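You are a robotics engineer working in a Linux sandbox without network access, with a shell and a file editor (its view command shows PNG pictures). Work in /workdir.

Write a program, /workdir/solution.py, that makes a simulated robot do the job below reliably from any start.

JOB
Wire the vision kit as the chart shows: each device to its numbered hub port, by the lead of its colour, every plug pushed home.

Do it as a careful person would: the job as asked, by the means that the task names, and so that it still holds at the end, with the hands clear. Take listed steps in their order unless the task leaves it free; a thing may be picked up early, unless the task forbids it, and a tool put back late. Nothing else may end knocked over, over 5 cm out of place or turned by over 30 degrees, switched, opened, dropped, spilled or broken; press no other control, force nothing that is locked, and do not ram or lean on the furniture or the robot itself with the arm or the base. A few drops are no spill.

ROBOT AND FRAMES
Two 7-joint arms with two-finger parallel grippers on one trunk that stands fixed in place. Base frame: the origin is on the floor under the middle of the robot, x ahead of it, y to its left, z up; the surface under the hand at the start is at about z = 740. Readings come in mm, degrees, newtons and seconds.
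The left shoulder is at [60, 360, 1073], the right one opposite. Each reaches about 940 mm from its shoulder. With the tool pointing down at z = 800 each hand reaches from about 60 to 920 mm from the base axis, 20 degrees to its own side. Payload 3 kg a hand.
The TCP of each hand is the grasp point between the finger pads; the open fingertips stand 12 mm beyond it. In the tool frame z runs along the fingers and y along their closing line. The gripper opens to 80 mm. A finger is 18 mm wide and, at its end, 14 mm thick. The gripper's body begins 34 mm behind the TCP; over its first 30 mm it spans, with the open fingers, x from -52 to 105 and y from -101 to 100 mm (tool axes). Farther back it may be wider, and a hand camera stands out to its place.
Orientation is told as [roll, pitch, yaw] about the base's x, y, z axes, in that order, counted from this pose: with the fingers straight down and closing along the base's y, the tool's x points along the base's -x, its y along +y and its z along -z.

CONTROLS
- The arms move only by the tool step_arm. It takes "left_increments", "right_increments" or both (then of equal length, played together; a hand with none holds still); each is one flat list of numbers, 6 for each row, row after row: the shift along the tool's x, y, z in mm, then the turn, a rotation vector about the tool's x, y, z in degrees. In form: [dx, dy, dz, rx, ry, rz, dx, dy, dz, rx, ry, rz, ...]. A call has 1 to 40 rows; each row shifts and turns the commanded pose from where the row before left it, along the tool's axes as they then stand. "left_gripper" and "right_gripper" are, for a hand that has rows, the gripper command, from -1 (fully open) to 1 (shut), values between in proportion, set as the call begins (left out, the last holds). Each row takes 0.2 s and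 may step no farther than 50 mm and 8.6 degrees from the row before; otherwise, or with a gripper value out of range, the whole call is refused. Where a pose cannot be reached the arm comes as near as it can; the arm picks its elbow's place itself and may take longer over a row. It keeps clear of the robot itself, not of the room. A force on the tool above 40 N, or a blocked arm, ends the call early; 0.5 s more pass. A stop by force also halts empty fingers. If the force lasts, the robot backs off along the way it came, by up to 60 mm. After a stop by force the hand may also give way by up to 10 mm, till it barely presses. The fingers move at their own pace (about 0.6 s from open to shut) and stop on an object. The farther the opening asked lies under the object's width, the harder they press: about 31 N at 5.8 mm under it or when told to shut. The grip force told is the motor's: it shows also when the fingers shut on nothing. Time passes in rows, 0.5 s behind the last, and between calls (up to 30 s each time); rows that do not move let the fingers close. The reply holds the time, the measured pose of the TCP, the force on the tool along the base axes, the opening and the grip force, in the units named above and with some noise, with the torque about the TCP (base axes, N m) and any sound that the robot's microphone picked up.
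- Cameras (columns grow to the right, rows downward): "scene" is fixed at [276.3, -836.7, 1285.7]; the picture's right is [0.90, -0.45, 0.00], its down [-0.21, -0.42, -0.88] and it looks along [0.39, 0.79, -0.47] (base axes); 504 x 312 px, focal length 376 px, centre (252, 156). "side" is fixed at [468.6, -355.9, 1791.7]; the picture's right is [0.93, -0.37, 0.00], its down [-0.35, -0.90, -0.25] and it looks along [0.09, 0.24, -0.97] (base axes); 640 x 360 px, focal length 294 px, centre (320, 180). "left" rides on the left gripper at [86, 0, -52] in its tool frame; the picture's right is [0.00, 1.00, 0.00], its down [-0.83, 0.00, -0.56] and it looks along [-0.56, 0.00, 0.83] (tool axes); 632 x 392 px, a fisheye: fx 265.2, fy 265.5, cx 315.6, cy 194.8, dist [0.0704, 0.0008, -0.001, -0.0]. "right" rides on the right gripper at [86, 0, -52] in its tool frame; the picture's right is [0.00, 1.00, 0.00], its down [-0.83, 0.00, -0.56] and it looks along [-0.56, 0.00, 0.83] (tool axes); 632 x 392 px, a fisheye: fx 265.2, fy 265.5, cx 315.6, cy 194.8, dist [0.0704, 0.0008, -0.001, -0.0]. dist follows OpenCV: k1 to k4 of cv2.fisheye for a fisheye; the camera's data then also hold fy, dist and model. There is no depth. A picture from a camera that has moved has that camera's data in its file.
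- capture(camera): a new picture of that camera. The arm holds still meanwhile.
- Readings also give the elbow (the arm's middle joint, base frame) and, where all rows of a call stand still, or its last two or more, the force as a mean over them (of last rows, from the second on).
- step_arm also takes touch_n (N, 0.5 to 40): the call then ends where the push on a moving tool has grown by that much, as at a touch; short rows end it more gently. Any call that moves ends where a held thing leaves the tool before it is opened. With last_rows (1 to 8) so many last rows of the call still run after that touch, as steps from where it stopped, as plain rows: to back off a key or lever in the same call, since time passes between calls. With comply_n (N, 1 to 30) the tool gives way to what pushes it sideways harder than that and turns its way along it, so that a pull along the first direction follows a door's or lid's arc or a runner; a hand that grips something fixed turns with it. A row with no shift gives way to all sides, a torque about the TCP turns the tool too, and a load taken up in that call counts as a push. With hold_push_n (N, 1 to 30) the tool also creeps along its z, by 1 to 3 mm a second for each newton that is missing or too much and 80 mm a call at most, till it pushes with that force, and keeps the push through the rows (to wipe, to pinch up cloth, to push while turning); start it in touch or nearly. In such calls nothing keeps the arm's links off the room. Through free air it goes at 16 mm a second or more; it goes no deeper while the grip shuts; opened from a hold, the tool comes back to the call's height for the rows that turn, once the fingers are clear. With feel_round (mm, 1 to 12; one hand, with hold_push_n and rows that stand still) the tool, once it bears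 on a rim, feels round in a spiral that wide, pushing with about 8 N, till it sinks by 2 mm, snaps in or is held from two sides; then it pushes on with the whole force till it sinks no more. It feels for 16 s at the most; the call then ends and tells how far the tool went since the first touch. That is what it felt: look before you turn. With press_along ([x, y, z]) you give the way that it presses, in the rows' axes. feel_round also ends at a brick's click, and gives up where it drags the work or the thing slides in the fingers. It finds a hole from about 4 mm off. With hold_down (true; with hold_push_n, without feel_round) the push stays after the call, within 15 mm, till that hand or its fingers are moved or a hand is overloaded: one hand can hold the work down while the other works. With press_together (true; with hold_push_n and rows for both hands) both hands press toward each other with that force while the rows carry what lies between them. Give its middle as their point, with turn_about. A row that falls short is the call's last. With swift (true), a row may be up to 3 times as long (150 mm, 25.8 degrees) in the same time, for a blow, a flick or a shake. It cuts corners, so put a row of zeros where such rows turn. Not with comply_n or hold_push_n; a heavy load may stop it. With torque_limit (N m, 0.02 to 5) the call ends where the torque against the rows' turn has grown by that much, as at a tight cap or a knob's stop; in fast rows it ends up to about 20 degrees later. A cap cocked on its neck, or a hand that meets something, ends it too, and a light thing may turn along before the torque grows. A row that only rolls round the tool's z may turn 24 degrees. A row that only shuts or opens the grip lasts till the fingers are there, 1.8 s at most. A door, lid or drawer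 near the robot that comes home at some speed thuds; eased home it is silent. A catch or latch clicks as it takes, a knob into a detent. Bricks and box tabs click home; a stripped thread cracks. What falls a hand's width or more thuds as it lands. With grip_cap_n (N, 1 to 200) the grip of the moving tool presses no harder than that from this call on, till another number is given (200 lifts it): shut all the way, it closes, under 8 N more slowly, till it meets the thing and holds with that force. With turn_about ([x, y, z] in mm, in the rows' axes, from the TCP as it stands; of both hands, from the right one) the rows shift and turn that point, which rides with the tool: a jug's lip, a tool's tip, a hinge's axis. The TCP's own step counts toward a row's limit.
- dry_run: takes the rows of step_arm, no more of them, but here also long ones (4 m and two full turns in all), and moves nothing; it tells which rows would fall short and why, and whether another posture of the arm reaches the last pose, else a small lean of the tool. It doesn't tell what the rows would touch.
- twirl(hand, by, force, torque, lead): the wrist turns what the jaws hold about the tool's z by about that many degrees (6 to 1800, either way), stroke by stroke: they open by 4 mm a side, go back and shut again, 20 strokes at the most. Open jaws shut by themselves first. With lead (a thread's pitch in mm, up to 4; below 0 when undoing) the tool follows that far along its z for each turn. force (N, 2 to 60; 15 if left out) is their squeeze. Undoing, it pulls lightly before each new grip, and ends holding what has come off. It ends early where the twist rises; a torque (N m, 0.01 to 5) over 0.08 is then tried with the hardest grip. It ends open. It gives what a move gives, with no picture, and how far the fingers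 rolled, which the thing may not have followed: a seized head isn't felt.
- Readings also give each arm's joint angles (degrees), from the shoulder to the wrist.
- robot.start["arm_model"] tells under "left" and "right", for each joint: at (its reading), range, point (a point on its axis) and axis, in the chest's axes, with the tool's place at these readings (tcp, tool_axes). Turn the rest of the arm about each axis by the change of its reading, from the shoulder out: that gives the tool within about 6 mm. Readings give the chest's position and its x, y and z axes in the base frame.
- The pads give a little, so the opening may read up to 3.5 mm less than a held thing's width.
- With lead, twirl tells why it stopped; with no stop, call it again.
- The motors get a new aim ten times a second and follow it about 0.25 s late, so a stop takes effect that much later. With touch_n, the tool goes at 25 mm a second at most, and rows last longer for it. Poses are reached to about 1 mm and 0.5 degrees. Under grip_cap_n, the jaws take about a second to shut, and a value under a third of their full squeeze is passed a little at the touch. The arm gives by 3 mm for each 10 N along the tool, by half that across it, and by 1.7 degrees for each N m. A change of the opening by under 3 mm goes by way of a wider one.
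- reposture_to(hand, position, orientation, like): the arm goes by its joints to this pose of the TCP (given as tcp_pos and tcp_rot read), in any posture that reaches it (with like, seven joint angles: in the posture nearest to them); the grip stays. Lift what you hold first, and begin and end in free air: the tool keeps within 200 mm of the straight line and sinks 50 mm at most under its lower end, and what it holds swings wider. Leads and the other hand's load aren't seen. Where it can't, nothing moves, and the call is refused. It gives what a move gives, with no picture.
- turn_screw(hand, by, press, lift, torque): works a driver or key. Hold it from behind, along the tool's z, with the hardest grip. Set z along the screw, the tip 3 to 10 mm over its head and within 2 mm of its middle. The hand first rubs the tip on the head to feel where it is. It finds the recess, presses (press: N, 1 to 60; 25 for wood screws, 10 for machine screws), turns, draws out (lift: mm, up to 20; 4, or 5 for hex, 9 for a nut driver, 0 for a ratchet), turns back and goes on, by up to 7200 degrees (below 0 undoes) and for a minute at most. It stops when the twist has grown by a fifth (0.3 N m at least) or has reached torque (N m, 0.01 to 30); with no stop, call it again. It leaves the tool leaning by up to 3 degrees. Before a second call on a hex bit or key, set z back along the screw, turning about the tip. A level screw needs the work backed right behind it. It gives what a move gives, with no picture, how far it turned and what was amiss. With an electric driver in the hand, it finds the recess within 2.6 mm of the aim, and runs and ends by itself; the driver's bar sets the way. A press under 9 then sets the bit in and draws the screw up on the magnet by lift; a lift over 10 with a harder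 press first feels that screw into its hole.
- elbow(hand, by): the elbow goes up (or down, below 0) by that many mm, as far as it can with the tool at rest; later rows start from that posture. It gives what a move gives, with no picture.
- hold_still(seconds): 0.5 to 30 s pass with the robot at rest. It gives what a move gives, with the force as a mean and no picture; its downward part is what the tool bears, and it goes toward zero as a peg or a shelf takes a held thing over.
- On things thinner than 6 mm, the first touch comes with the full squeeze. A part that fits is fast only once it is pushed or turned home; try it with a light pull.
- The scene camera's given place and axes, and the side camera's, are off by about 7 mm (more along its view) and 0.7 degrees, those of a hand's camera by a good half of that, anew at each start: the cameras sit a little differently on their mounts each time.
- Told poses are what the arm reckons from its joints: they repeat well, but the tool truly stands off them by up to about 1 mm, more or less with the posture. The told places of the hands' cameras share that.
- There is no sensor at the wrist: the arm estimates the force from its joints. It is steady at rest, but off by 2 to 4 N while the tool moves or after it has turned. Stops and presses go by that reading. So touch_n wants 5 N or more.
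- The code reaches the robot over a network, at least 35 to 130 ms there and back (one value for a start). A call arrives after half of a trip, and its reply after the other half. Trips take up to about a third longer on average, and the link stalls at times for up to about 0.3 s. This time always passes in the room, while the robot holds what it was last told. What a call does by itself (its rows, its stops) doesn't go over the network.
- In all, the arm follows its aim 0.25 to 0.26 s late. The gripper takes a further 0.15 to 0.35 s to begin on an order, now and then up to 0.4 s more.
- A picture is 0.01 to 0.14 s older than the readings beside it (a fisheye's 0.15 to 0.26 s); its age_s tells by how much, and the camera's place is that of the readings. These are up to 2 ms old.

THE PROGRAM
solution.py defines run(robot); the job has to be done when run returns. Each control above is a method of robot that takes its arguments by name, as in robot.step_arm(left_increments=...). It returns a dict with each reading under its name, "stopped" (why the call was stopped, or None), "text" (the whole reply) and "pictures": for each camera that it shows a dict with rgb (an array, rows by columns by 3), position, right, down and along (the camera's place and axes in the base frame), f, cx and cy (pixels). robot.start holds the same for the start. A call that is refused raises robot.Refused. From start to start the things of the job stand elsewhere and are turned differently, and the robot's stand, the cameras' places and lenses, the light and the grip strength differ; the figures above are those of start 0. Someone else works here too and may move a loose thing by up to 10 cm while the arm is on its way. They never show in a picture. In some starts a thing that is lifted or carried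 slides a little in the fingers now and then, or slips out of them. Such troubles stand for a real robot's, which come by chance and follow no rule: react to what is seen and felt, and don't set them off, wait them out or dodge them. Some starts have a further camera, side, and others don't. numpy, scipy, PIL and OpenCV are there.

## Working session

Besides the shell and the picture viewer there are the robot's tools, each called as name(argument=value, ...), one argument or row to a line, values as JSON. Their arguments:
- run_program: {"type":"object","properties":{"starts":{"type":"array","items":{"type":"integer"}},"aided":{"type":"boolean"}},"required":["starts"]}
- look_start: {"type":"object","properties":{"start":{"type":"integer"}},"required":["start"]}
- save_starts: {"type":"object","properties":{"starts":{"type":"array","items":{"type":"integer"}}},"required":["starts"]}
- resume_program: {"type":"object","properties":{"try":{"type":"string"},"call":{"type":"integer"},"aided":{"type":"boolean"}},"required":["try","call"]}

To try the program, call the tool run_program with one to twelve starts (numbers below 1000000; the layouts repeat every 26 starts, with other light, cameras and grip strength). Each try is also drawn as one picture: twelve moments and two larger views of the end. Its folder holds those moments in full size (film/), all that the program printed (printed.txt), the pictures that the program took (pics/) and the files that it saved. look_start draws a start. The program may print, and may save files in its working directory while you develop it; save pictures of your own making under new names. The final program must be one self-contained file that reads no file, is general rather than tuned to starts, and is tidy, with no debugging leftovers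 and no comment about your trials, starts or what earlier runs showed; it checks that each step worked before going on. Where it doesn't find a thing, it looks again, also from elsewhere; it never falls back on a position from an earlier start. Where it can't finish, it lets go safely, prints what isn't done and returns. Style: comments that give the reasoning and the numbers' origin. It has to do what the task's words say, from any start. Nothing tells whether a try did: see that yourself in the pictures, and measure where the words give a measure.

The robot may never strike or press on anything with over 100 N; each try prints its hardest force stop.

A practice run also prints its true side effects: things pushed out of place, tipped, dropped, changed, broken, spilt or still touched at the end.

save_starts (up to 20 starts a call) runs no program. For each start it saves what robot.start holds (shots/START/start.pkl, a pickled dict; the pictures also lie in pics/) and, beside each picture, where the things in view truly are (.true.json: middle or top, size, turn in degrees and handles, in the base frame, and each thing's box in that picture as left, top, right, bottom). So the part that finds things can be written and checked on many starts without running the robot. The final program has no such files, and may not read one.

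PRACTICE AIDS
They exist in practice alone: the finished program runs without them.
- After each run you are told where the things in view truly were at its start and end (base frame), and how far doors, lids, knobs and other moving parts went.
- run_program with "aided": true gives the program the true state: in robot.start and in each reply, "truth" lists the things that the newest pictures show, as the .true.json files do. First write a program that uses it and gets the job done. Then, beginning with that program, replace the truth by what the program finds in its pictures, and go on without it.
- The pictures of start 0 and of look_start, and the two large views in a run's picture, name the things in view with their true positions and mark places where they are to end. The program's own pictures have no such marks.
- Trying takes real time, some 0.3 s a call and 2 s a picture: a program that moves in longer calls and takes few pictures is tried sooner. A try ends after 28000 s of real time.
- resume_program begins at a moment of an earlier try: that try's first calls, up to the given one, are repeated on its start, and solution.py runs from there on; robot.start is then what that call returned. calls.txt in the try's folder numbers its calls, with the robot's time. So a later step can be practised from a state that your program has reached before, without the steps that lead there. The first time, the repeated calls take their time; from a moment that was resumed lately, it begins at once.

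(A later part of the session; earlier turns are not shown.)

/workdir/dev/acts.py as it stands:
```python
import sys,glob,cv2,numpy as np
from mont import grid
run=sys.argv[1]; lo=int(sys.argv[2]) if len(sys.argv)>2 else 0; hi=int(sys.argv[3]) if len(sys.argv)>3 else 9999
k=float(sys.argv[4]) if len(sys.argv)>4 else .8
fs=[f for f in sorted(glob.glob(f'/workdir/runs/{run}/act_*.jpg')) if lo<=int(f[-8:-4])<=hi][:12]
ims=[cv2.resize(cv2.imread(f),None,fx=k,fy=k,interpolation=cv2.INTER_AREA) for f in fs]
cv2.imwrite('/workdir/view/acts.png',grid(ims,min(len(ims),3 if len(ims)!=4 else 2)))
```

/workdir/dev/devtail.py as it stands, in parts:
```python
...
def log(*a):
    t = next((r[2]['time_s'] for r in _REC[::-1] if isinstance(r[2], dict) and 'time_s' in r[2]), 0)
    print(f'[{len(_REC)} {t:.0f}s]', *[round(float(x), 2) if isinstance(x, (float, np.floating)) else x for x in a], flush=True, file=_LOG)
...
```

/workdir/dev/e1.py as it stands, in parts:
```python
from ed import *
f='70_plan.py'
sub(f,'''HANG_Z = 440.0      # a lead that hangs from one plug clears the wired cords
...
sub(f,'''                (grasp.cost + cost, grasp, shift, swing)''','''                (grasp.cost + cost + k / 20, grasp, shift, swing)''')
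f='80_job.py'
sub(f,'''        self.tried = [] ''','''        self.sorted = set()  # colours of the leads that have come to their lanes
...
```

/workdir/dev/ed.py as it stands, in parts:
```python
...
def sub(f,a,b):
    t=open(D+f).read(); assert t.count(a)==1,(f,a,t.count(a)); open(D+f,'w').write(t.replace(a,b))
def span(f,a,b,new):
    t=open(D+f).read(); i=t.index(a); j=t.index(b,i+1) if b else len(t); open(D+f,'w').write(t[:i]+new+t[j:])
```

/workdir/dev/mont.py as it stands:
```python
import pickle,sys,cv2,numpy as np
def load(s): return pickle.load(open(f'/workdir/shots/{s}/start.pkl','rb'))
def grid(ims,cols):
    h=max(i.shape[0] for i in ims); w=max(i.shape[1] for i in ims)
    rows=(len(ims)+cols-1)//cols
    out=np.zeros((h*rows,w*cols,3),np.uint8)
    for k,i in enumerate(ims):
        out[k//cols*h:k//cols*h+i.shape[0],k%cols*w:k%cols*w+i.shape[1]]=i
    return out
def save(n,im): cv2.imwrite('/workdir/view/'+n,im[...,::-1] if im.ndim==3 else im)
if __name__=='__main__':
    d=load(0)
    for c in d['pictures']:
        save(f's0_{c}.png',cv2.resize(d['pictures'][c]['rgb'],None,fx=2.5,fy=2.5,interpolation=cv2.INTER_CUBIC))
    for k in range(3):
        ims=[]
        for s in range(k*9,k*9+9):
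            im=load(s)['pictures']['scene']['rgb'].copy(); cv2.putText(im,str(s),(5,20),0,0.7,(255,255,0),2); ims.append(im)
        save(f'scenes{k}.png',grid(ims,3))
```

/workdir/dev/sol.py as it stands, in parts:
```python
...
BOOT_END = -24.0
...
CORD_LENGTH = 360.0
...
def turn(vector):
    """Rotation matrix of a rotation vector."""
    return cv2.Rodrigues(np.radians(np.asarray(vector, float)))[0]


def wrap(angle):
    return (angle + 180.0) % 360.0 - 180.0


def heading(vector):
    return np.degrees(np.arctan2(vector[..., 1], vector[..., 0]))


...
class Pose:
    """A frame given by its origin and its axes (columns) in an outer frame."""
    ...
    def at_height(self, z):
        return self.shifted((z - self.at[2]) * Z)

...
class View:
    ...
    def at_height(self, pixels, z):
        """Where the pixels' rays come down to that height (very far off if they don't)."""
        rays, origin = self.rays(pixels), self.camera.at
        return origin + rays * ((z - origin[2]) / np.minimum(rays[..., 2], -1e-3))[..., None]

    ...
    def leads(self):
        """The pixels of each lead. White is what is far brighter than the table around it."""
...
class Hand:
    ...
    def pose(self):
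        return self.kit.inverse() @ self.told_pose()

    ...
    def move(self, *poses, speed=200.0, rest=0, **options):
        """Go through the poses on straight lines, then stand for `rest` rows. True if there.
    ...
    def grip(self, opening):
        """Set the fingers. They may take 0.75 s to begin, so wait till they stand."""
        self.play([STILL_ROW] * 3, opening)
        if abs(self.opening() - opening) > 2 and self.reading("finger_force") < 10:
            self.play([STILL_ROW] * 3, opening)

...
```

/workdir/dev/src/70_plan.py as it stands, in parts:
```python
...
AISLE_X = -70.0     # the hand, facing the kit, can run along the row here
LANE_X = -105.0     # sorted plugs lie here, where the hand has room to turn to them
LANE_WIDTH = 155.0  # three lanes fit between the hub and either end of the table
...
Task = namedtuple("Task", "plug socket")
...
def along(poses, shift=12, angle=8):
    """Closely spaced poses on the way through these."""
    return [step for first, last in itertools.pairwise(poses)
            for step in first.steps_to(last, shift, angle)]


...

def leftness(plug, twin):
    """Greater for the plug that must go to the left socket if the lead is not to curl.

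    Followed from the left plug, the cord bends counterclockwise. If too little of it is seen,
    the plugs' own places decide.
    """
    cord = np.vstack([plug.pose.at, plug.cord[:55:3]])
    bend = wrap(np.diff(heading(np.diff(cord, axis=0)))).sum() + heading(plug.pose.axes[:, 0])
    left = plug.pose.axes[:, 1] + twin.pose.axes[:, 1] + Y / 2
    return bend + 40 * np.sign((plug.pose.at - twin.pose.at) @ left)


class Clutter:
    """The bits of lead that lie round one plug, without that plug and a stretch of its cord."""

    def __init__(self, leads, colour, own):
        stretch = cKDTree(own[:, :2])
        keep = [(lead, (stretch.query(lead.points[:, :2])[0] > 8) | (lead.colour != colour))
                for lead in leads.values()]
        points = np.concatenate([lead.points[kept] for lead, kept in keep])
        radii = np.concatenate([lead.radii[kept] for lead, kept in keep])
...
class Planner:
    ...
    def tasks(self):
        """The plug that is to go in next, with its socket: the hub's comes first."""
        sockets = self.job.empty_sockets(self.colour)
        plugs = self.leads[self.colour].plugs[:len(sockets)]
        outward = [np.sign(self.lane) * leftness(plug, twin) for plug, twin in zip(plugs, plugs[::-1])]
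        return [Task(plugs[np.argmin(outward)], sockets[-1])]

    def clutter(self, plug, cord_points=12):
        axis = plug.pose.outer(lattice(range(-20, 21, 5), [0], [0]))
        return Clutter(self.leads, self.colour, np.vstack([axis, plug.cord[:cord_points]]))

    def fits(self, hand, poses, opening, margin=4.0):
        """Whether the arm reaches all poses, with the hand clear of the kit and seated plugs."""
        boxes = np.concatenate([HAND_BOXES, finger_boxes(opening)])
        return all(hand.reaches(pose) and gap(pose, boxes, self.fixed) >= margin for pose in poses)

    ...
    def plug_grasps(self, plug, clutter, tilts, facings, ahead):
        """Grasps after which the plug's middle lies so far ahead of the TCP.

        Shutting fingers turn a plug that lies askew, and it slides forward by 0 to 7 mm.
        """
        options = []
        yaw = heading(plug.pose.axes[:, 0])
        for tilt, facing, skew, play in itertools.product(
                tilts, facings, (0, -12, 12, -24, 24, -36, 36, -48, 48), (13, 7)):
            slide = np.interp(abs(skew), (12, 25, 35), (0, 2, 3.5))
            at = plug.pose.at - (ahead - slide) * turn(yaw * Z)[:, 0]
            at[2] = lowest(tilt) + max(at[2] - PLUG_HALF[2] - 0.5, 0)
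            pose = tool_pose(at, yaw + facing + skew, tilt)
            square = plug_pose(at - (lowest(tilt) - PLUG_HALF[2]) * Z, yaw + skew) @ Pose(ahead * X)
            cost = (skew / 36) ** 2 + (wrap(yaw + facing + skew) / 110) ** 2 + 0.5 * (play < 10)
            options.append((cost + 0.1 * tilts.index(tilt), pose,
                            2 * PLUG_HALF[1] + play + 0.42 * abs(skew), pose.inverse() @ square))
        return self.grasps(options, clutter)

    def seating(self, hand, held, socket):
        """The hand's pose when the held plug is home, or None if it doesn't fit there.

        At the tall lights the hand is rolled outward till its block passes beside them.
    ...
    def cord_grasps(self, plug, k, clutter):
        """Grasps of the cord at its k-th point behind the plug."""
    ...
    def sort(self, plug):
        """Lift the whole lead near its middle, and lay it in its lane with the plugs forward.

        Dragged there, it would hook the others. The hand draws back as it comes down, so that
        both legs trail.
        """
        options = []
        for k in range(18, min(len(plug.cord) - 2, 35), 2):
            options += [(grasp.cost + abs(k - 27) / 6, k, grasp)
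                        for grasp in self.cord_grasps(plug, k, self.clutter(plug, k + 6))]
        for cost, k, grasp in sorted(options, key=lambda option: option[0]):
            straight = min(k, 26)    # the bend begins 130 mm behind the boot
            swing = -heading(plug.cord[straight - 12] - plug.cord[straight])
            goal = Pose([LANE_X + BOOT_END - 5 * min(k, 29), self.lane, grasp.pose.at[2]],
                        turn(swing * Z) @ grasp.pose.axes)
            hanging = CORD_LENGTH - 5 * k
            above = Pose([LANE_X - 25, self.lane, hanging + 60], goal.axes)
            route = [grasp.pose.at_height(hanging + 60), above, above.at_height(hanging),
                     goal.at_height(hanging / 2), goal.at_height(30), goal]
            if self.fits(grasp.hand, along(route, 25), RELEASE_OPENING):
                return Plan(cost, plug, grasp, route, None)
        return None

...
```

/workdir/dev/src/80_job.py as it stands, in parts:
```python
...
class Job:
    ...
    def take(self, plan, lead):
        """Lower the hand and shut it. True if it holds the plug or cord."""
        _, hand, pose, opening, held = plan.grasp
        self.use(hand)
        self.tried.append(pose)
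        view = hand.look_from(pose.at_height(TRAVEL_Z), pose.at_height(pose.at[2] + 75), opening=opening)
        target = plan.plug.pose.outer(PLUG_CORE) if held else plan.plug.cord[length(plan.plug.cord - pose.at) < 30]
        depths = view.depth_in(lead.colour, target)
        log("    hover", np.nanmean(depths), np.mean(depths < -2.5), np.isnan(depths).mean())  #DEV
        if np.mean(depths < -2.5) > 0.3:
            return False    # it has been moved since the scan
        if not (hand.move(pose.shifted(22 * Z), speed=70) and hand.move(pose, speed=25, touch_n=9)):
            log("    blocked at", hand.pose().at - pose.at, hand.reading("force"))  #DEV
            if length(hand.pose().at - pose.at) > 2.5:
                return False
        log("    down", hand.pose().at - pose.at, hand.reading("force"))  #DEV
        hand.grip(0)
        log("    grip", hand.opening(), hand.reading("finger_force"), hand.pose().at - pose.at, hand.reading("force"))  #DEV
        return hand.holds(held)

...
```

View /workdir/view/a.png

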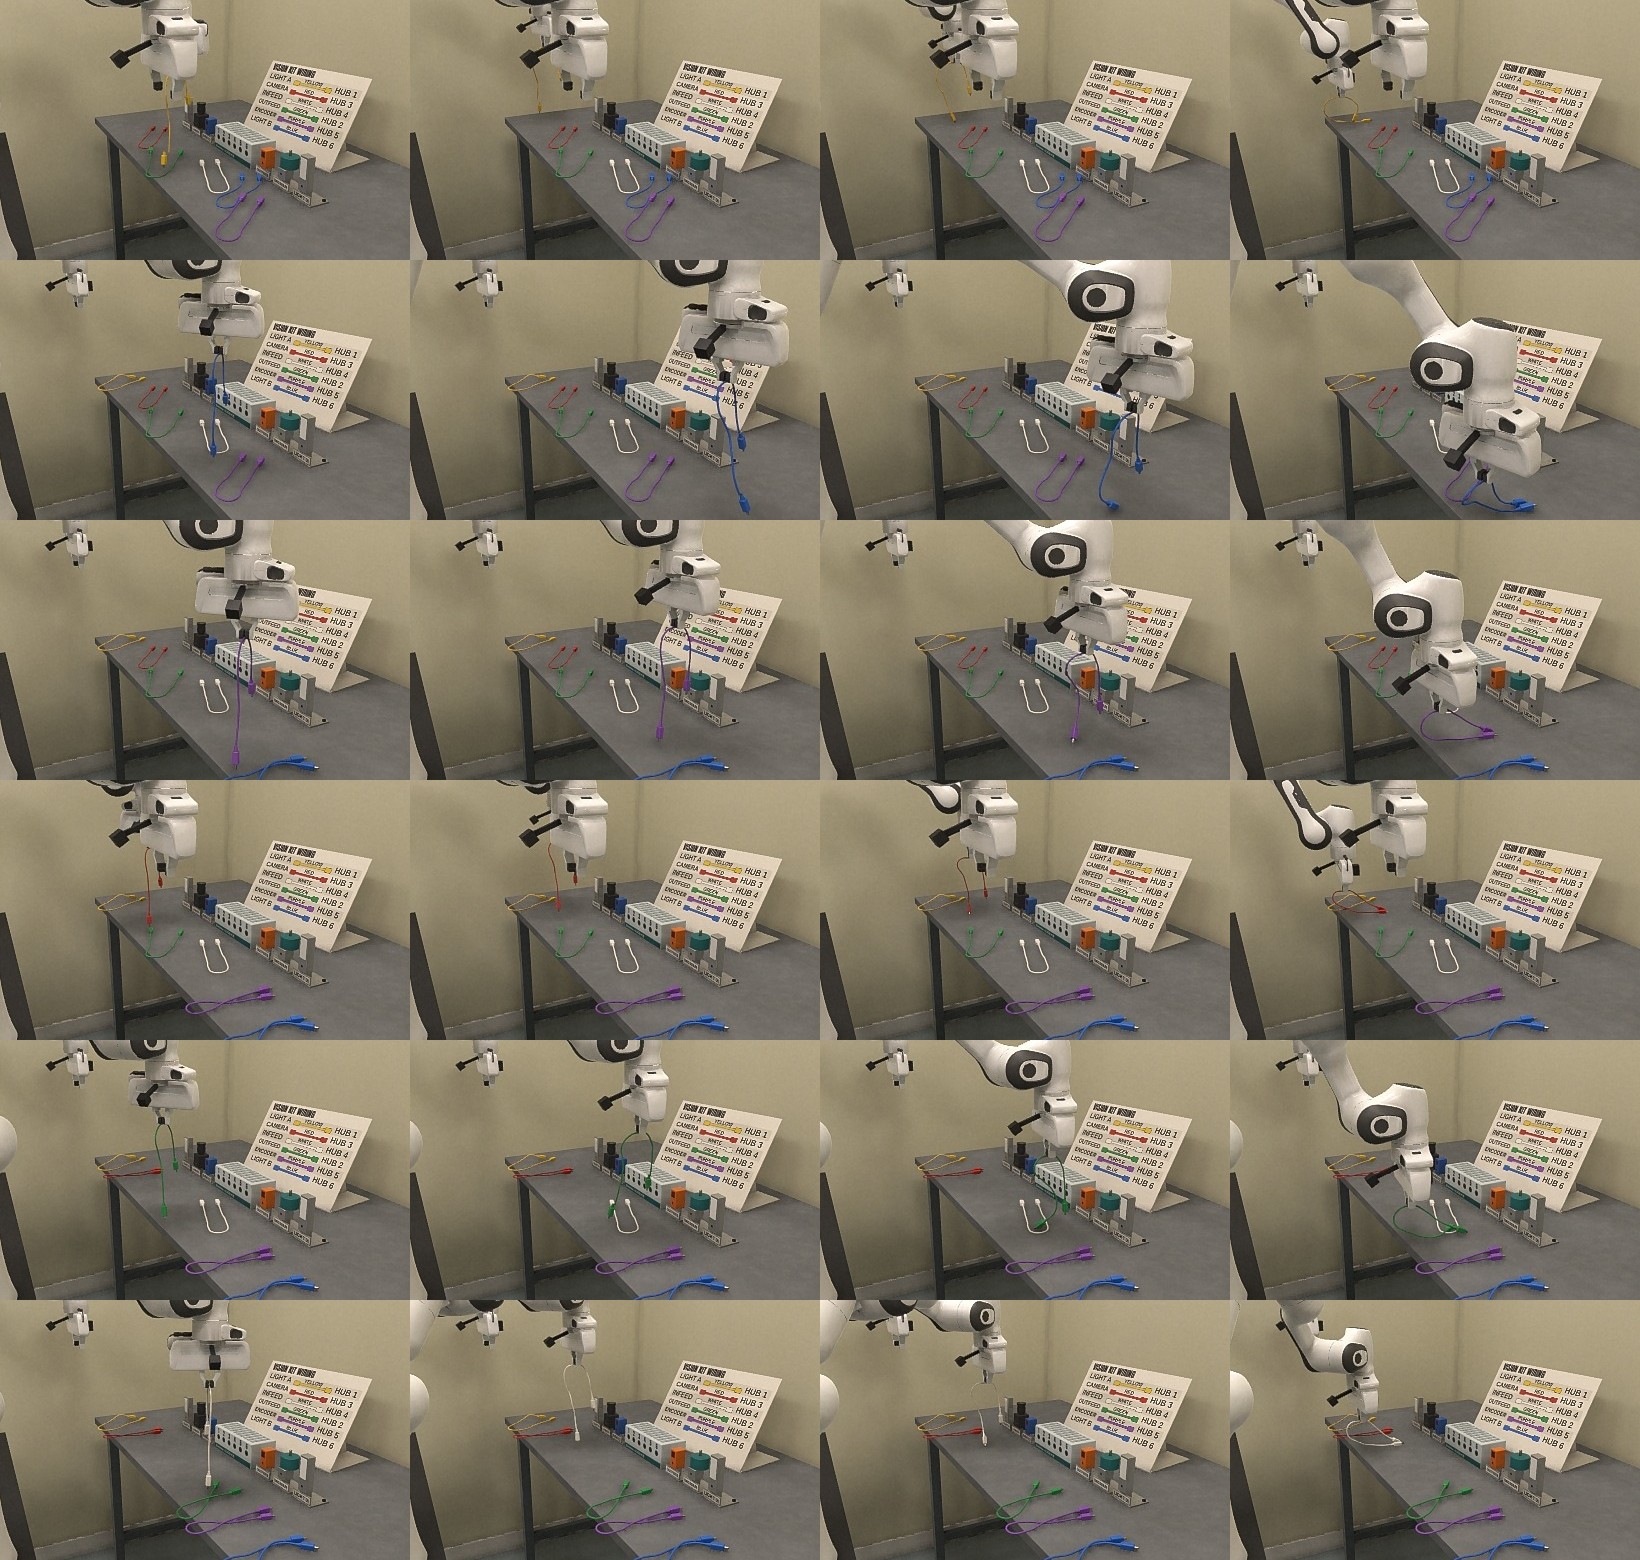

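View /workdir/view/acts.png

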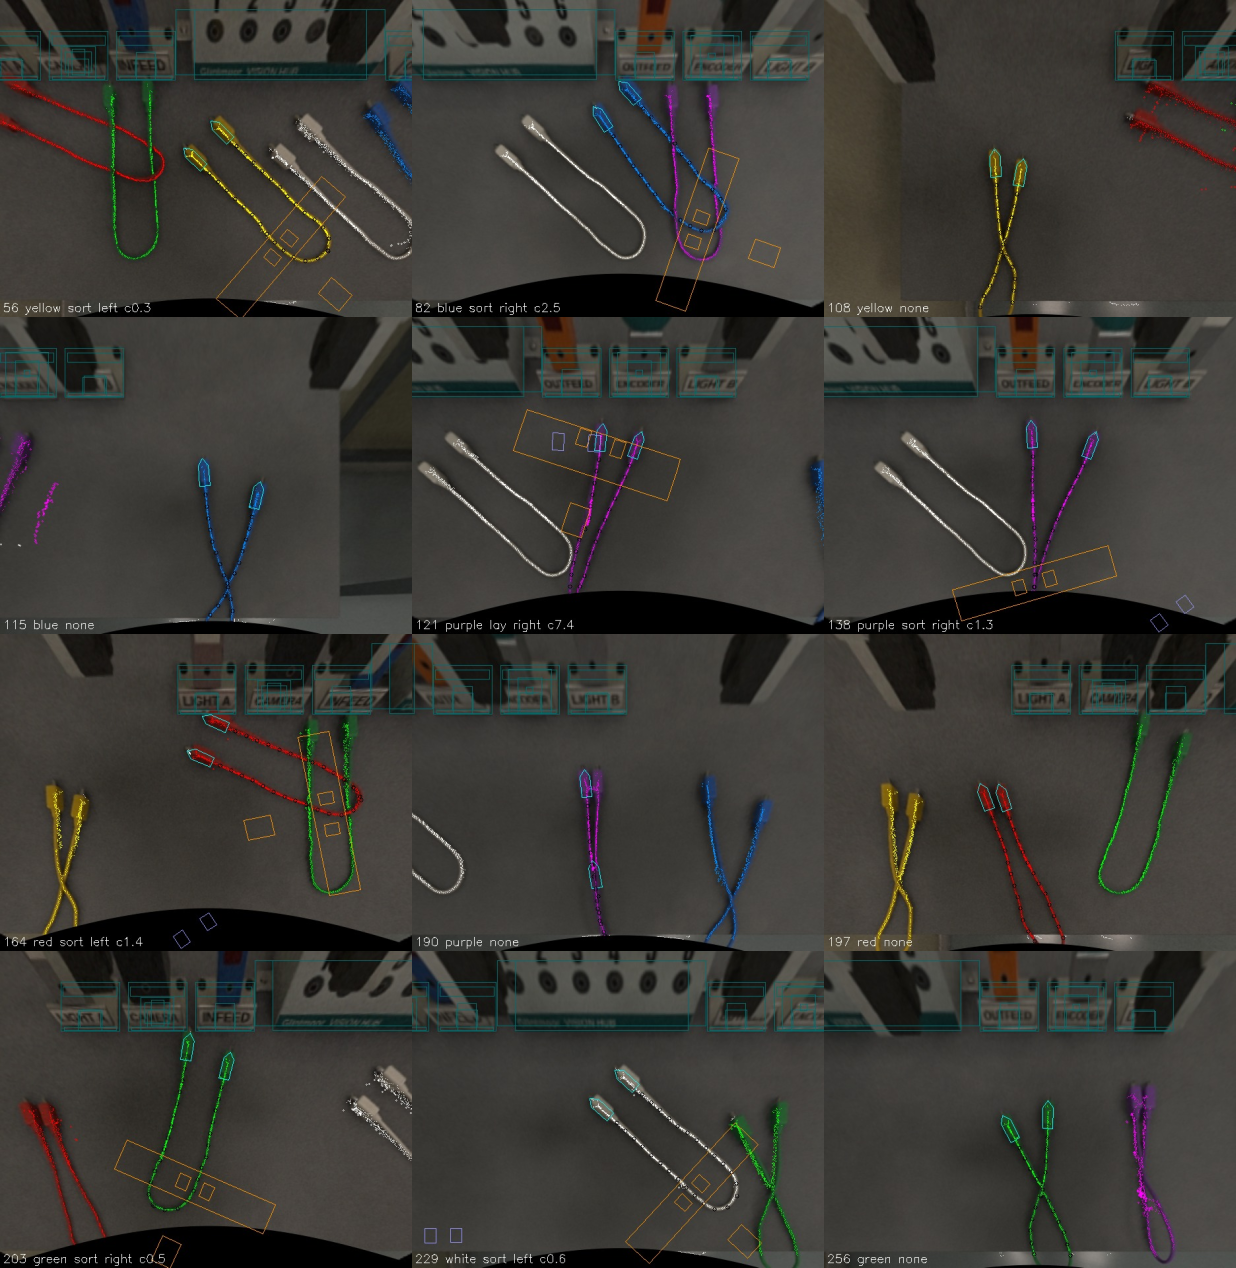

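```bash
cd /workdir/dev; python3 acts.py 014_start5 180 600 0.66; sed -n '/ACT 212/,$p' ../runs/014_start5/log.txt | grep -v order | cut -c1-220
```

```text
[212 295s] ACT 212 white sort left c0.6 [-188.5  -98.9   13.4] yaw 39 tilt 0 open 18.0 -> [-259.   200.    13.4] 1 z 290.0
[215 307s]     hover 1.96 0.0 0.0
[217 310s]     down [ 0.8 -0.2  0.8] [ 1.9 -0.8  0. ]
[218 312s]     grip 2.7 40.1 [0.1 0.3 1.1] [ 1.1 -1.1  0.9]
[225 322s]    ! step_arm None stopped in row 5 (left hand): the held thing left the tool; the commanded pose is now the measured one
[227 325s]     carried 0.0
[238 339s]     green [(1.0, -110, -200, 7, 4, 0), (1.0, -126, -227, 6, -15, 0)] [155, 155]
[238 339s] NOPLAN green
[245 349s]     white [(0.83, -150, 238, 7, -94, 2), (0.97, -151, 198, 8, -81, -13)] [210, 145]
[245 349s]     plans [(1.1, 'sort', 197)]
[245 349s] ACT 245 white sort left c1.1 [-184.5  326.6   13.5] yaw -68 tilt 0 open 18.0 -> [-239.   200.    13.5] 2 z 310.0
[247 353s]     hover 1.44 0.0 0.0
[249 356s]     down [-0.6  0.5  0.3] [ 0.6 -1.7  0. ]
[250 358s]     grip 2.2 39.5 [-0.5  0.5  0.3] [ 0.7 -0.5 -0.1]
[259 371s]     carried 2.2
[270 382s]     white [(1.0, -167, 240, 7, 54, 0), (0.99, -129, 181, 9, 34, -3)] [140, 35]
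[270 382s]     plans [(0.5, 'sort', 239)]
[270 382s] ACT 270 white sort left c0.5 [-264.5  134.1   13.4] yaw 21 tilt 0 open 18.0 -> [-249.   200.    13.4] -17 z 300.0
[272 386s]     hover 1.67 0.0 0.0
[274 388s]     down [-0.3 -1.1  0.5] [ 0.3  0.  -0.5]
[275 390s]     grip 2.5 40.2 [-0.4 -1.1  0.5] [0.5 0.5 0. ]
[284 402s]     carried 2.4
[295 414s]     white [(0.94, -168, 194, 7, -99, -1), (1.0, -109, 182, 9, -12, -3), (-0.84, -281, 227, 189, -58, 54)] [160, 35]
[295 414s]     plans [(0.2, 'sort', 181)]
[295 414s] ACT 295 white sort left c0.2 [-270.7  203.7   13.4] yaw -26 tilt 0 open 18.0 -> [-269.   200.    13.4] -21 z 280.0
[297 418s]     hover -2.14 0.38 0.0
[297 418s] FAILED take
[302 424s] real 491.86 cpu 41.4
```

View /workdir/view/acts.png

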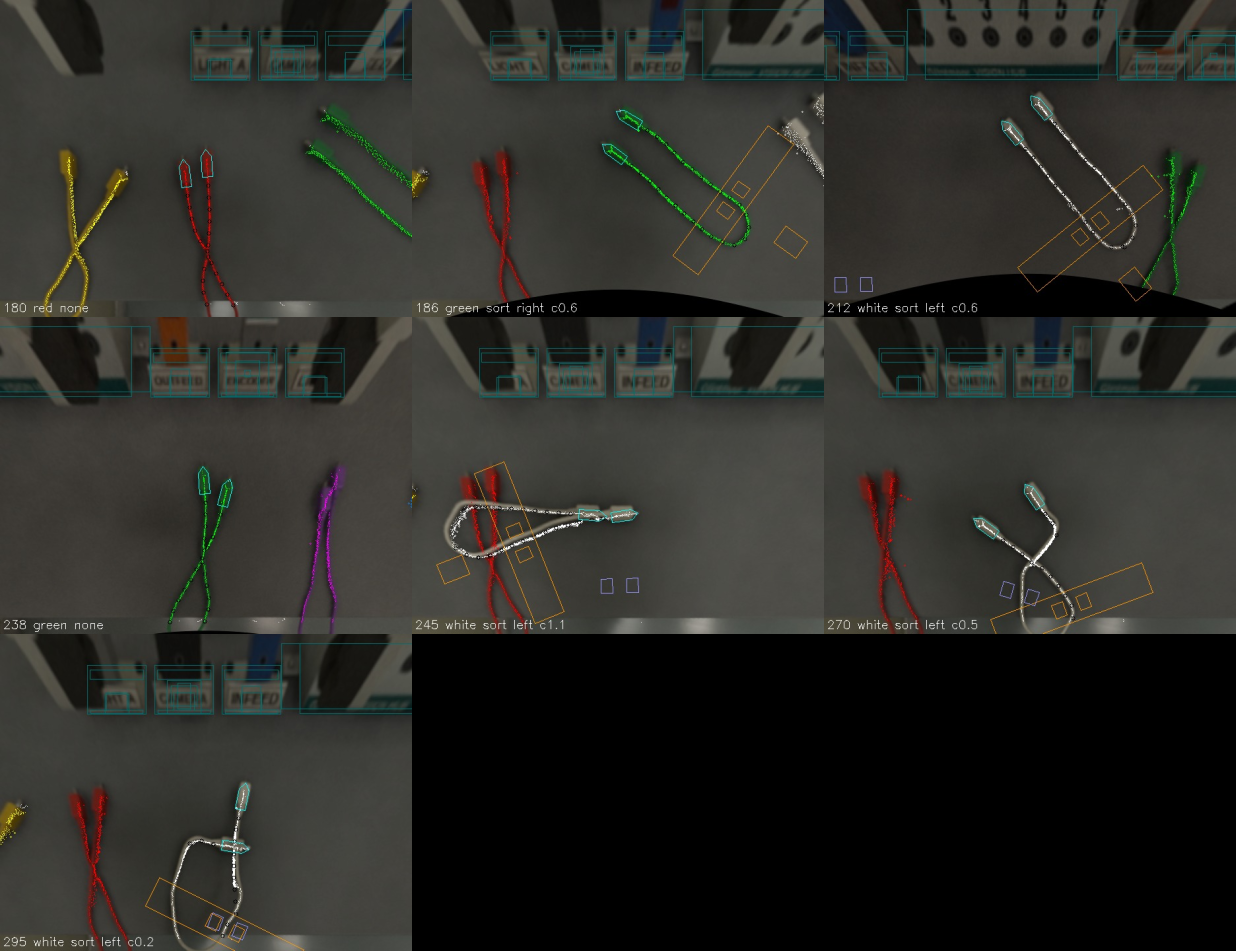

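```bash
cd /workdir/dev; cat > e2.py <<'E'
from ed import *
f='70_plan.py'
sub(f,'LANE_X = -105.0 ','LANE_X = -90.0  ')
span(f,'def leftness','class Clutter','''def is_left(plug, plugs):
    """Whether this plug must go to the left of its twin if the lead is not to curl.

    Followed from the left plug, the cord bends counterclockwise. If too little of it is seen,
    the plugs' own places decide.
    """
    def bend(end):
        cord = np.vstack([end.pose.at, end.cord[:55:3]])
        return wrap(np.diff(heading(np.diff(cord, axis=0)))).sum()

    score = bend(plug)
    for twin in plugs:
        if twin is not plug:
            left = plug.pose.axes[:, 1] + twin.pose.axes[:, 1] + Y / 2
            score += (wrap(heading(plug.pose.axes[:, 0]) - heading(twin.pose.axes[:, 0])) - bend(twin)
                      + 40 * np.sign((plug.pose.at - twin.pose.at) @ left))
    return score > 0


''')
span(f,'        outward = [np.sign','    def clutter(','''        inner = max(plugs, key=lambda plug: is_left(plug, plugs) == (self.lane < 0))
        return [Task(inner, sockets[-1])]

''')
span(f,'        options = []\n        for k in range(18','            if self.fits(grasp.hand, along(route, 25)','''        options = []
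        twin_side = -1 if is_left(plug, self.leads[self.colour].plugs) else 1
        for k in range(18, min(len(plug.cord) - 2, 35), 2):
            options += [(grasp.cost + abs(k - BEST_K[self.colour]) / 3, k, grasp)
                        for grasp in self.cord_grasps(plug, k, self.clutter(plug, k + 6))]
        for cost, k, grasp in sorted(options, key=lambda option: option[0]):
            straight = min(k, 26)    # the bend begins 130 mm behind the boot
            swing = -heading(plug.cord[straight - 12] - plug.cord[straight])
            aside = twin_side * np.interp(k, (28, 34), (1, 0))
            goal = Pose([LANE_X + BOOT_END - 5 * min(k, 31), self.lane - 30 * aside, grasp.pose.at[2]],
                        turn(swing * Z) @ grasp.pose.axes)
            hanging = CORD_LENGTH + 25 - 5 * k
            above = Pose([LANE_X - 25, self.lane + 80 * aside, hanging + 35], goal.axes)
            route = [grasp.pose.at_height(hanging + 35), above, above.at_height(hanging),
                     goal.at_height(hanging / 2), goal.at_height(30), goal]
            log("      sort", k, twin_side)  #DEV
''')
f='80_job.py'
sub(f,'''        hand.grip(0)
''','''        if hand.pose().at[2] > pose.at[2] + 0.3:
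            hand.move(pose, rest=1, touch_n=9)
        hand.grip(0)
''')
E
python3 e2.py; cat > x1.py <<'E'
DEV_FILM=True
MOST_ACTIONS=12
BEST_K=dict(yellow=34,blue=28,red=28,purple=34,green=28,white=34)
E
./build.sh dev/x1.py
```

```text
(no output)
```

run_program(
  starts=[5,11,13,15,19,23],
  aided=true,
)

```text
start 5: the program ran to its end; ended at 517 s after 384 calls; force stops 0; side effects: vision green lead a on the floor; picture: runs/015_start5/film.png
truly, at the start (base frame, mm): yellow lead middle [603.0, 30.0, 743.0]; yellow plug middle [713.0, 72.0, 746.0], turned -81.0 degrees; yellow plug middle [720.0, 24.0, 746.0], turned -81.0 degrees; red lead middle [591.0, 174.0, 743.0]; red plug middle [627.0, 287.0, 746.0], turned -30.0 degrees; red plug middle [669.0, 263.0, 746.0], turned -30.0 degrees; white lead middle [648.0, -145.0, 743.0]; white plug middle [720.0, -52.0, 746.0], turned -50.0 degrees; white plug middle [751.0, -88.0, 746.0], turned -50.0 degrees; green lead middle [658.0, 65.0, 746.0]; green plug middle [699.0, 173.0, 746.0], turned -27.0 degrees; green plug middle [742.0, 151.0, 746.0], turned -27.0 degrees; purple lead middle [591.0, -384.0, 743.0]; purple plug middle [689.0, -317.0, 747.0], turned -66.0 degrees; purple plug middle [707.0, -361.0, 746.0], turned -68.0 degrees; blue lead middle [676.0, -268.0, 743.0]
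truly, at the end (base frame, mm): yellow lead middle [586.0, 468.0, 743.0]; yellow plug middle [687.0, 470.0, 746.0], turned -118.0 degrees; yellow plug middle [706.0, 409.0, 746.0], turned -105.0 degrees; red lead middle [587.0, 289.0, 753.0]; red plug middle [702.0, 263.0, 746.0], turned -122.0 degrees; red plug middle [700.0, 282.0, 746.0], turned 136.0 degrees; white lead middle [589.0, 146.0, 744.0]; white plug middle [683.0, 100.0, 746.0], turned -128.0 degrees; white plug middle [706.0, 126.0, 747.0], turned -90.0 degrees; green lead middle [313.0, -256.0, 11.0]; green plug middle [483.0, -329.0, 6.0], turned 63.0 degrees; green plug middle [196.0, -121.0, 57.0], turned -145.0 degrees; purple lead middle [588.0, -396.0, 743.0]; purple plug middle [689.0, -392.0, 746.0], turned -116.0 degrees; purple plug middle [707.0, -456.0, 746.0], turned -106.0 degrees; blue lead middle [575.0, -560.0, 751.0]
Stopped: too many attempts failed
Not done: yellow plug in LIGHT A, yellow plug in HUB 1, red plug in CAMERA, red plug in HUB 3, white plug in INFEED, white plug in HUB 4, green plug in OUTFEED, green plug in HUB 2, purple plug in ENCODER, purple plug in HUB 5, blue plug in LIGHT B, blue plug in HUB 6

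start 11: the program ran to its end; ended at 439 s after 314 calls; force stops 0; side effects: vision green lead is still touched; picture: runs/015_start11/film.png
truly, at the start (base frame, mm): yellow lead middle [618.0, -45.0, 744.0]; yellow plug middle [709.0, 31.0, 746.0], turned -63.0 degrees; yellow plug middle [731.0, -12.0, 746.0], turned -63.0 degrees; red lead middle [618.0, 172.0, 743.0]; red plug middle [668.0, 279.0, 746.0], turned -37.0 degrees; red plug middle [707.0, 250.0, 746.0], turned -37.0 degrees; white lead middle [662.0, -229.0, 743.0]; white plug middle [678.0, -113.0, 746.0], turned -20.0 degrees; white plug middle [723.0, -129.0, 746.0], turned -20.0 degrees; green lead middle [549.0, -56.0, 743.0]; green plug middle [576.0, 60.0, 746.0], turned -25.0 degrees; green plug middle [619.0, 39.0, 747.0], turned -24.0 degrees; purple lead middle [591.0, -451.0, 743.0]; purple plug middle [667.0, -361.0, 746.0], turned -52.0 degrees; purple plug middle [696.0, -399.0, 746.0], turned -52.0 degrees; blue lead middle [667.0, -333.0, 743.0]
truly, at the end (base frame, mm): yellow lead middle [585.0, 403.0, 743.0]; yellow plug middle [708.0, 412.0, 746.0], turned -92.0 degrees; yellow plug middle [691.0, 396.0, 746.0], turned -81.0 degrees; red lead middle [577.0, 244.0, 756.0]; red plug middle [697.0, 243.0, 746.0], turned 151.0 degrees; red plug middle [657.0, 336.0, 746.0], turned 145.0 degrees; white lead middle [666.0, -230.0, 743.0]; white plug middle [678.0, -113.0, 746.0], turned -19.0 degrees; white plug middle [724.0, -128.0, 746.0], turned -15.0 degrees; green lead middle [449.0, -396.0, 1001.0]; green plug middle [463.0, -389.0, 861.0], turned 72.0 degrees; green plug middle [462.0, -358.0, 925.0], turned 54.0 degrees; purple lead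 middle [565.0, -465.0, 745.0]; purple plug middle [628.0, -383.0, 747.0], turned 137.0 degrees; purple plug middle [685.0, -421.0, 746.0], turned 114.0 degrees; blue lead middle [589.0, -615.0, 743.0]
Stopped: too many attempts failed
Not done: yellow plug in LIGHT A, yellow plug in HUB 1, red plug in CAMERA, red plug in HUB 3, white plug in INFEED, white plug in HUB 4, green plug in OUTFEED, green plug in HUB 2, purple plug in ENCODER, purple plug in HUB 5, blue plug in LIGHT B, blue plug in HUB 6

start 13: the program ran to its end; ended at 449 s after 303 calls; force stops 0; side effects: none; picture: runs/015_start13/film.png
truly, at the start (base frame, mm): yellow lead middle [628.0, -4.0, 743.0]; yellow plug middle [720.0, 70.0, 746.0], turned -63.0 degrees; yellow plug middle [742.0, 28.0, 746.0], turned -63.0 degrees; red lead middle [684.0, 228.0, 743.0]; red plug middle [699.0, 346.0, 746.0], turned -19.0 degrees; red plug middle [744.0, 330.0, 746.0], turned -19.0 degrees; white lead middle [612.0, -154.0, 743.0]; white plug middle [687.0, -63.0, 746.0], turned -51.0 degrees; white plug middle [717.0, -100.0, 746.0], turned -51.0 degrees; green lead middle [570.0, 112.0, 743.0]; green plug middle [668.0, 177.0, 746.0], turned -68.0 degrees; green plug middle [686.0, 132.0, 746.0], turned -68.0 degrees; purple lead middle [688.0, -457.0, 743.0]; purple plug middle [723.0, -344.0, 746.0], turned -29.0 degrees; purple plug middle [765.0, -368.0, 746.0], turned -29.0 degrees; blue lead middle [615.0, -274.0, 743.0]
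truly, at the end (base frame, mm): yellow lead middle [585.0, 471.0, 743.0]; yellow plug middle [683.0, 474.0, 746.0], turned -122.0 degrees; yellow plug middle [705.0, 411.0, 746.0], turned -102.0 degrees; red lead middle [563.0, 298.0, 742.0]; red plug middle [650.0, 360.0, 746.0], turned -59.0 degrees; red plug middle [686.0, 331.0, 746.0], turned -75.0 degrees; white lead middle [613.0, -151.0, 743.0]; white plug middle [690.0, -61.0, 746.0], turned -52.0 degrees; white plug middle [717.0, -100.0, 746.0], turned -51.0 degrees; green lead middle [578.0, -263.0, 746.0]; green plug middle [688.0, -318.0, 746.0], turned 70.0 degrees; green plug middle [684.0, -288.0, 746.0], turned 70.0 degrees; purple lead middle [585.0, -390.0, 743.0]; purple plug middle [688.0, -360.0, 746.0], turned -103.0 degrees; purple plug middle [709.0, -449.0, 746.0], turned -104.0 degrees; blue lead middle [577.0, -593.0, 748.0]
Stopped: too many attempts failed
Not done: yellow plug in LIGHT A, yellow plug in HUB 1, red plug in CAMERA, red plug in HUB 3, white plug in INFEED, white plug in HUB 4, green plug in OUTFEED, green plug in HUB 2, purple plug in ENCODER, purple plug in HUB 5, blue plug in LIGHT B, blue plug in HUB 6

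start 15: the program ran to its end; ended at 549 s after 405 calls; force stops 0; side effects: none; picture: runs/015_start15/film.png
truly, at the start (base frame, mm): yellow lead middle [632.0, -41.0, 744.0]; yellow plug middle [691.0, 56.0, 746.0], turned -44.0 degrees; yellow plug middle [731.0, 29.0, 746.0], turned -44.0 degrees; red lead middle [647.0, 270.0, 743.0]; red plug middle [734.0, 350.0, 746.0], turned -60.0 degrees; red plug middle [759.0, 308.0, 746.0], turned -60.0 degrees; white lead middle [627.0, -151.0, 743.0]; white plug middle [699.0, -57.0, 746.0], turned -49.0 degrees; white plug middle [730.0, -94.0, 746.0], turned -49.0 degrees; green lead middle [552.0, -45.0, 744.0]; green plug middle [573.0, 77.0, 746.0], turned -20.0 degrees; green plug middle [609.0, 49.0, 747.0], turned -15.0 degrees; purple lead middle [680.0, -433.0, 743.0]; purple plug middle [722.0, -323.0, 746.0], turned -33.0 degrees; purple plug middle [762.0, -349.0, 746.0], turned -33.0 degrees; blue lead middle [649.0, -254.0, 743.0]
truly, at the end (base frame, mm): yellow lead middle [564.0, 461.0, 743.0]; yellow plug middle [665.0, 517.0, 746.0], turned -85.0 degrees; yellow plug middle [686.0, 460.0, 747.0], turned -74.0 degrees; red lead middle [588.0, 326.0, 748.0]; red plug middle [702.0, 360.0, 746.0], turned -10.0 degrees; red plug middle [702.0, 321.0, 746.0], turned 112.0 degrees; white lead middle [627.0, -151.0, 743.0]; white plug middle [699.0, -57.0, 746.0], turned -49.0 degrees; white plug middle [730.0, -94.0, 746.0], turned -49.0 degrees; green lead middle [603.0, -51.0, 743.0]; green plug middle [575.0, 76.0, 746.0], turned 2.0 degrees; green plug middle [628.0, 51.0, 746.0], turned 11.0 degrees; purple lead middle [567.0, -394.0, 743.0]; purple plug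 middle [662.0, -331.0, 746.0], turned -69.0 degrees; purple plug middle [686.0, -372.0, 746.0], turned -74.0 degrees; blue lead middle [579.0, -561.0, 745.0]
Stopped: too many attempts failed
Not done: yellow plug in LIGHT A, yellow plug in HUB 1, red plug in CAMERA, red plug in HUB 3, white plug in INFEED, white plug in HUB 4, green plug in OUTFEED, green plug in HUB 2, purple plug in ENCODER, purple plug in HUB 5, blue plug in LIGHT B, blue plug in HUB 6

start 19: the program ran to its end; ended at 1291 s after 1096 calls; force stops 0; side effects: vision white lead a on the floor; vision white lead b on the floor; vision blue lead a on the floor; vision blue lead b on the floor; picture: runs/015_start19/film.png
truly, at the start (base frame, mm): yellow lead middle [629.0, 54.0, 743.0]; yellow plug middle [678.0, 162.0, 746.0], turned -36.0 degrees; yellow plug middle [717.0, 134.0, 746.0], turned -36.0 degrees; red lead middle [532.0, 326.0, 742.0]; red plug middle [608.0, 417.0, 746.0], turned -52.0 degrees; red plug middle [638.0, 379.0, 746.0], turned -52.0 degrees; white lead middle [601.0, -40.0, 744.0]; white plug middle [683.0, 42.0, 747.0], turned -56.0 degrees; white plug middle [711.0, 5.0, 746.0], turned -58.0 degrees; green lead middle [631.0, 166.0, 743.0]; green plug middle [701.0, 258.0, 746.0], turned -43.0 degrees; green plug middle [736.0, 225.0, 746.0], turned -43.0 degrees; purple lead middle [651.0, -339.0, 743.0]; purple plug middle [687.0, -226.0, 746.0], turned -30.0 degrees; purple plug middle [729.0, -250.0, 746.0], turned -30.0 degrees; blue lead middle [633.0, -180.0, 743.0]
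truly, at the end (base frame, mm): yellow lead middle [591.0, 553.0, 743.0]; yellow plug middle [705.0, 607.0, 746.0], turned -76.0 degrees; yellow plug middle [703.0, 537.0, 746.0], turned -77.0 degrees; red lead middle [573.0, 414.0, 743.0]; red plug middle [675.0, 475.0, 746.0], turned -66.0 degrees; red plug middle [683.0, 441.0, 746.0], turned -66.0 degrees; white lead middle [493.0, 86.0, 5.0]; white plug middle [446.0, 201.0, 6.0], turned -148.0 degrees; white plug middle [437.0, 174.0, 6.0], turned -164.0 degrees; green lead middle [573.0, -138.0, 743.0]; green plug middle [669.0, -64.0, 746.0], turned -56.0 degrees; green plug middle [686.0, -119.0, 746.0], turned -59.0 degrees; purple lead middle [584.0, -284.0, 743.0]; purple plug middle [685.0, -223.0, 746.0], turned -88.0 degrees; purple plug middle [708.0, -346.0, 746.0], turned -103.0 degrees; blue lead middle [473.0, -216.0, 15.0]
Stopped: too many attempts failed
Not done: yellow plug in LIGHT A, yellow plug in HUB 1, red plug in CAMERA, red plug in HUB 3, white plug in INFEED, white plug in HUB 4, green plug in OUTFEED, green plug in HUB 2, purple plug in ENCODER, purple plug in HUB 5, blue plug in LIGHT B, blue plug in HUB 6

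start 23: the program ran to its end; ended at 399 s after 281 calls; force stops 0; side effects: none; picture: runs/015_start23/film.png
truly, at the start (base frame, mm): yellow lead middle [616.0, -10.0, 743.0]; yellow plug middle [717.0, 51.0, 746.0], turned -71.0 degrees; yellow plug middle [733.0, 6.0, 746.0], turned -71.0 degrees; red lead middle [551.0, 212.0, 743.0]; red plug middle [643.0, 287.0, 746.0], turned -62.0 degrees; red plug middle [665.0, 245.0, 746.0], turned -62.0 degrees; white lead middle [599.0, -200.0, 743.0]; white plug middle [675.0, -111.0, 746.0], turned -52.0 degrees; white plug middle [705.0, -149.0, 746.0], turned -52.0 degrees; green lead middle [673.0, 17.0, 748.0]; green plug middle [695.0, 130.0, 746.0], turned -23.0 degrees; green plug middle [739.0, 112.0, 746.0], turned -23.0 degrees; purple lead middle [665.0, -479.0, 743.0]; purple plug middle [719.0, -374.0, 746.0], turned -39.0 degrees; purple plug middle [756.0, -404.0, 746.0], turned -39.0 degrees; blue lead middle [633.0, -365.0, 743.0]
truly, at the end (base frame, mm): yellow lead middle [585.0, 421.0, 743.0]; yellow plug middle [687.0, 438.0, 746.0], turned -111.0 degrees; yellow plug middle [706.0, 361.0, 746.0], turned -105.0 degrees; red lead middle [571.0, 261.0, 743.0]; red plug middle [668.0, 329.0, 746.0], turned -63.0 degrees; red plug middle [687.0, 285.0, 746.0], turned -68.0 degrees; white lead middle [599.0, -200.0, 743.0]; white plug middle [675.0, -111.0, 746.0], turned -52.0 degrees; white plug middle [705.0, -149.0, 746.0], turned -52.0 degrees; green lead middle [560.0, -280.0, 747.0]; green plug middle [638.0, -193.0, 749.0], turned -63.0 degrees; green plug middle [687.0, -277.0, 746.0], turned -78.0 degrees; purple lead middle [587.0, -451.0, 743.0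]; purple plug middle [693.0, -426.0, 746.0], turned -98.0 degrees; purple plug middle [709.0, -479.0, 746.0], turned -99.0 degrees; blue lead middle [568.0, -614.0, 743.0]
Stopped: too many attempts failed
Not done: yellow plug in LIGHT A, yellow plug in HUB 1, red plug in CAMERA, red plug in HUB 3, white plug in INFEED, white plug in HUB 4, green plug in OUTFEED, green plug in HUB 2, purple plug in ENCODER, purple plug in HUB 5, blue plug in LIGHT B, blue plug in HUB 6
```

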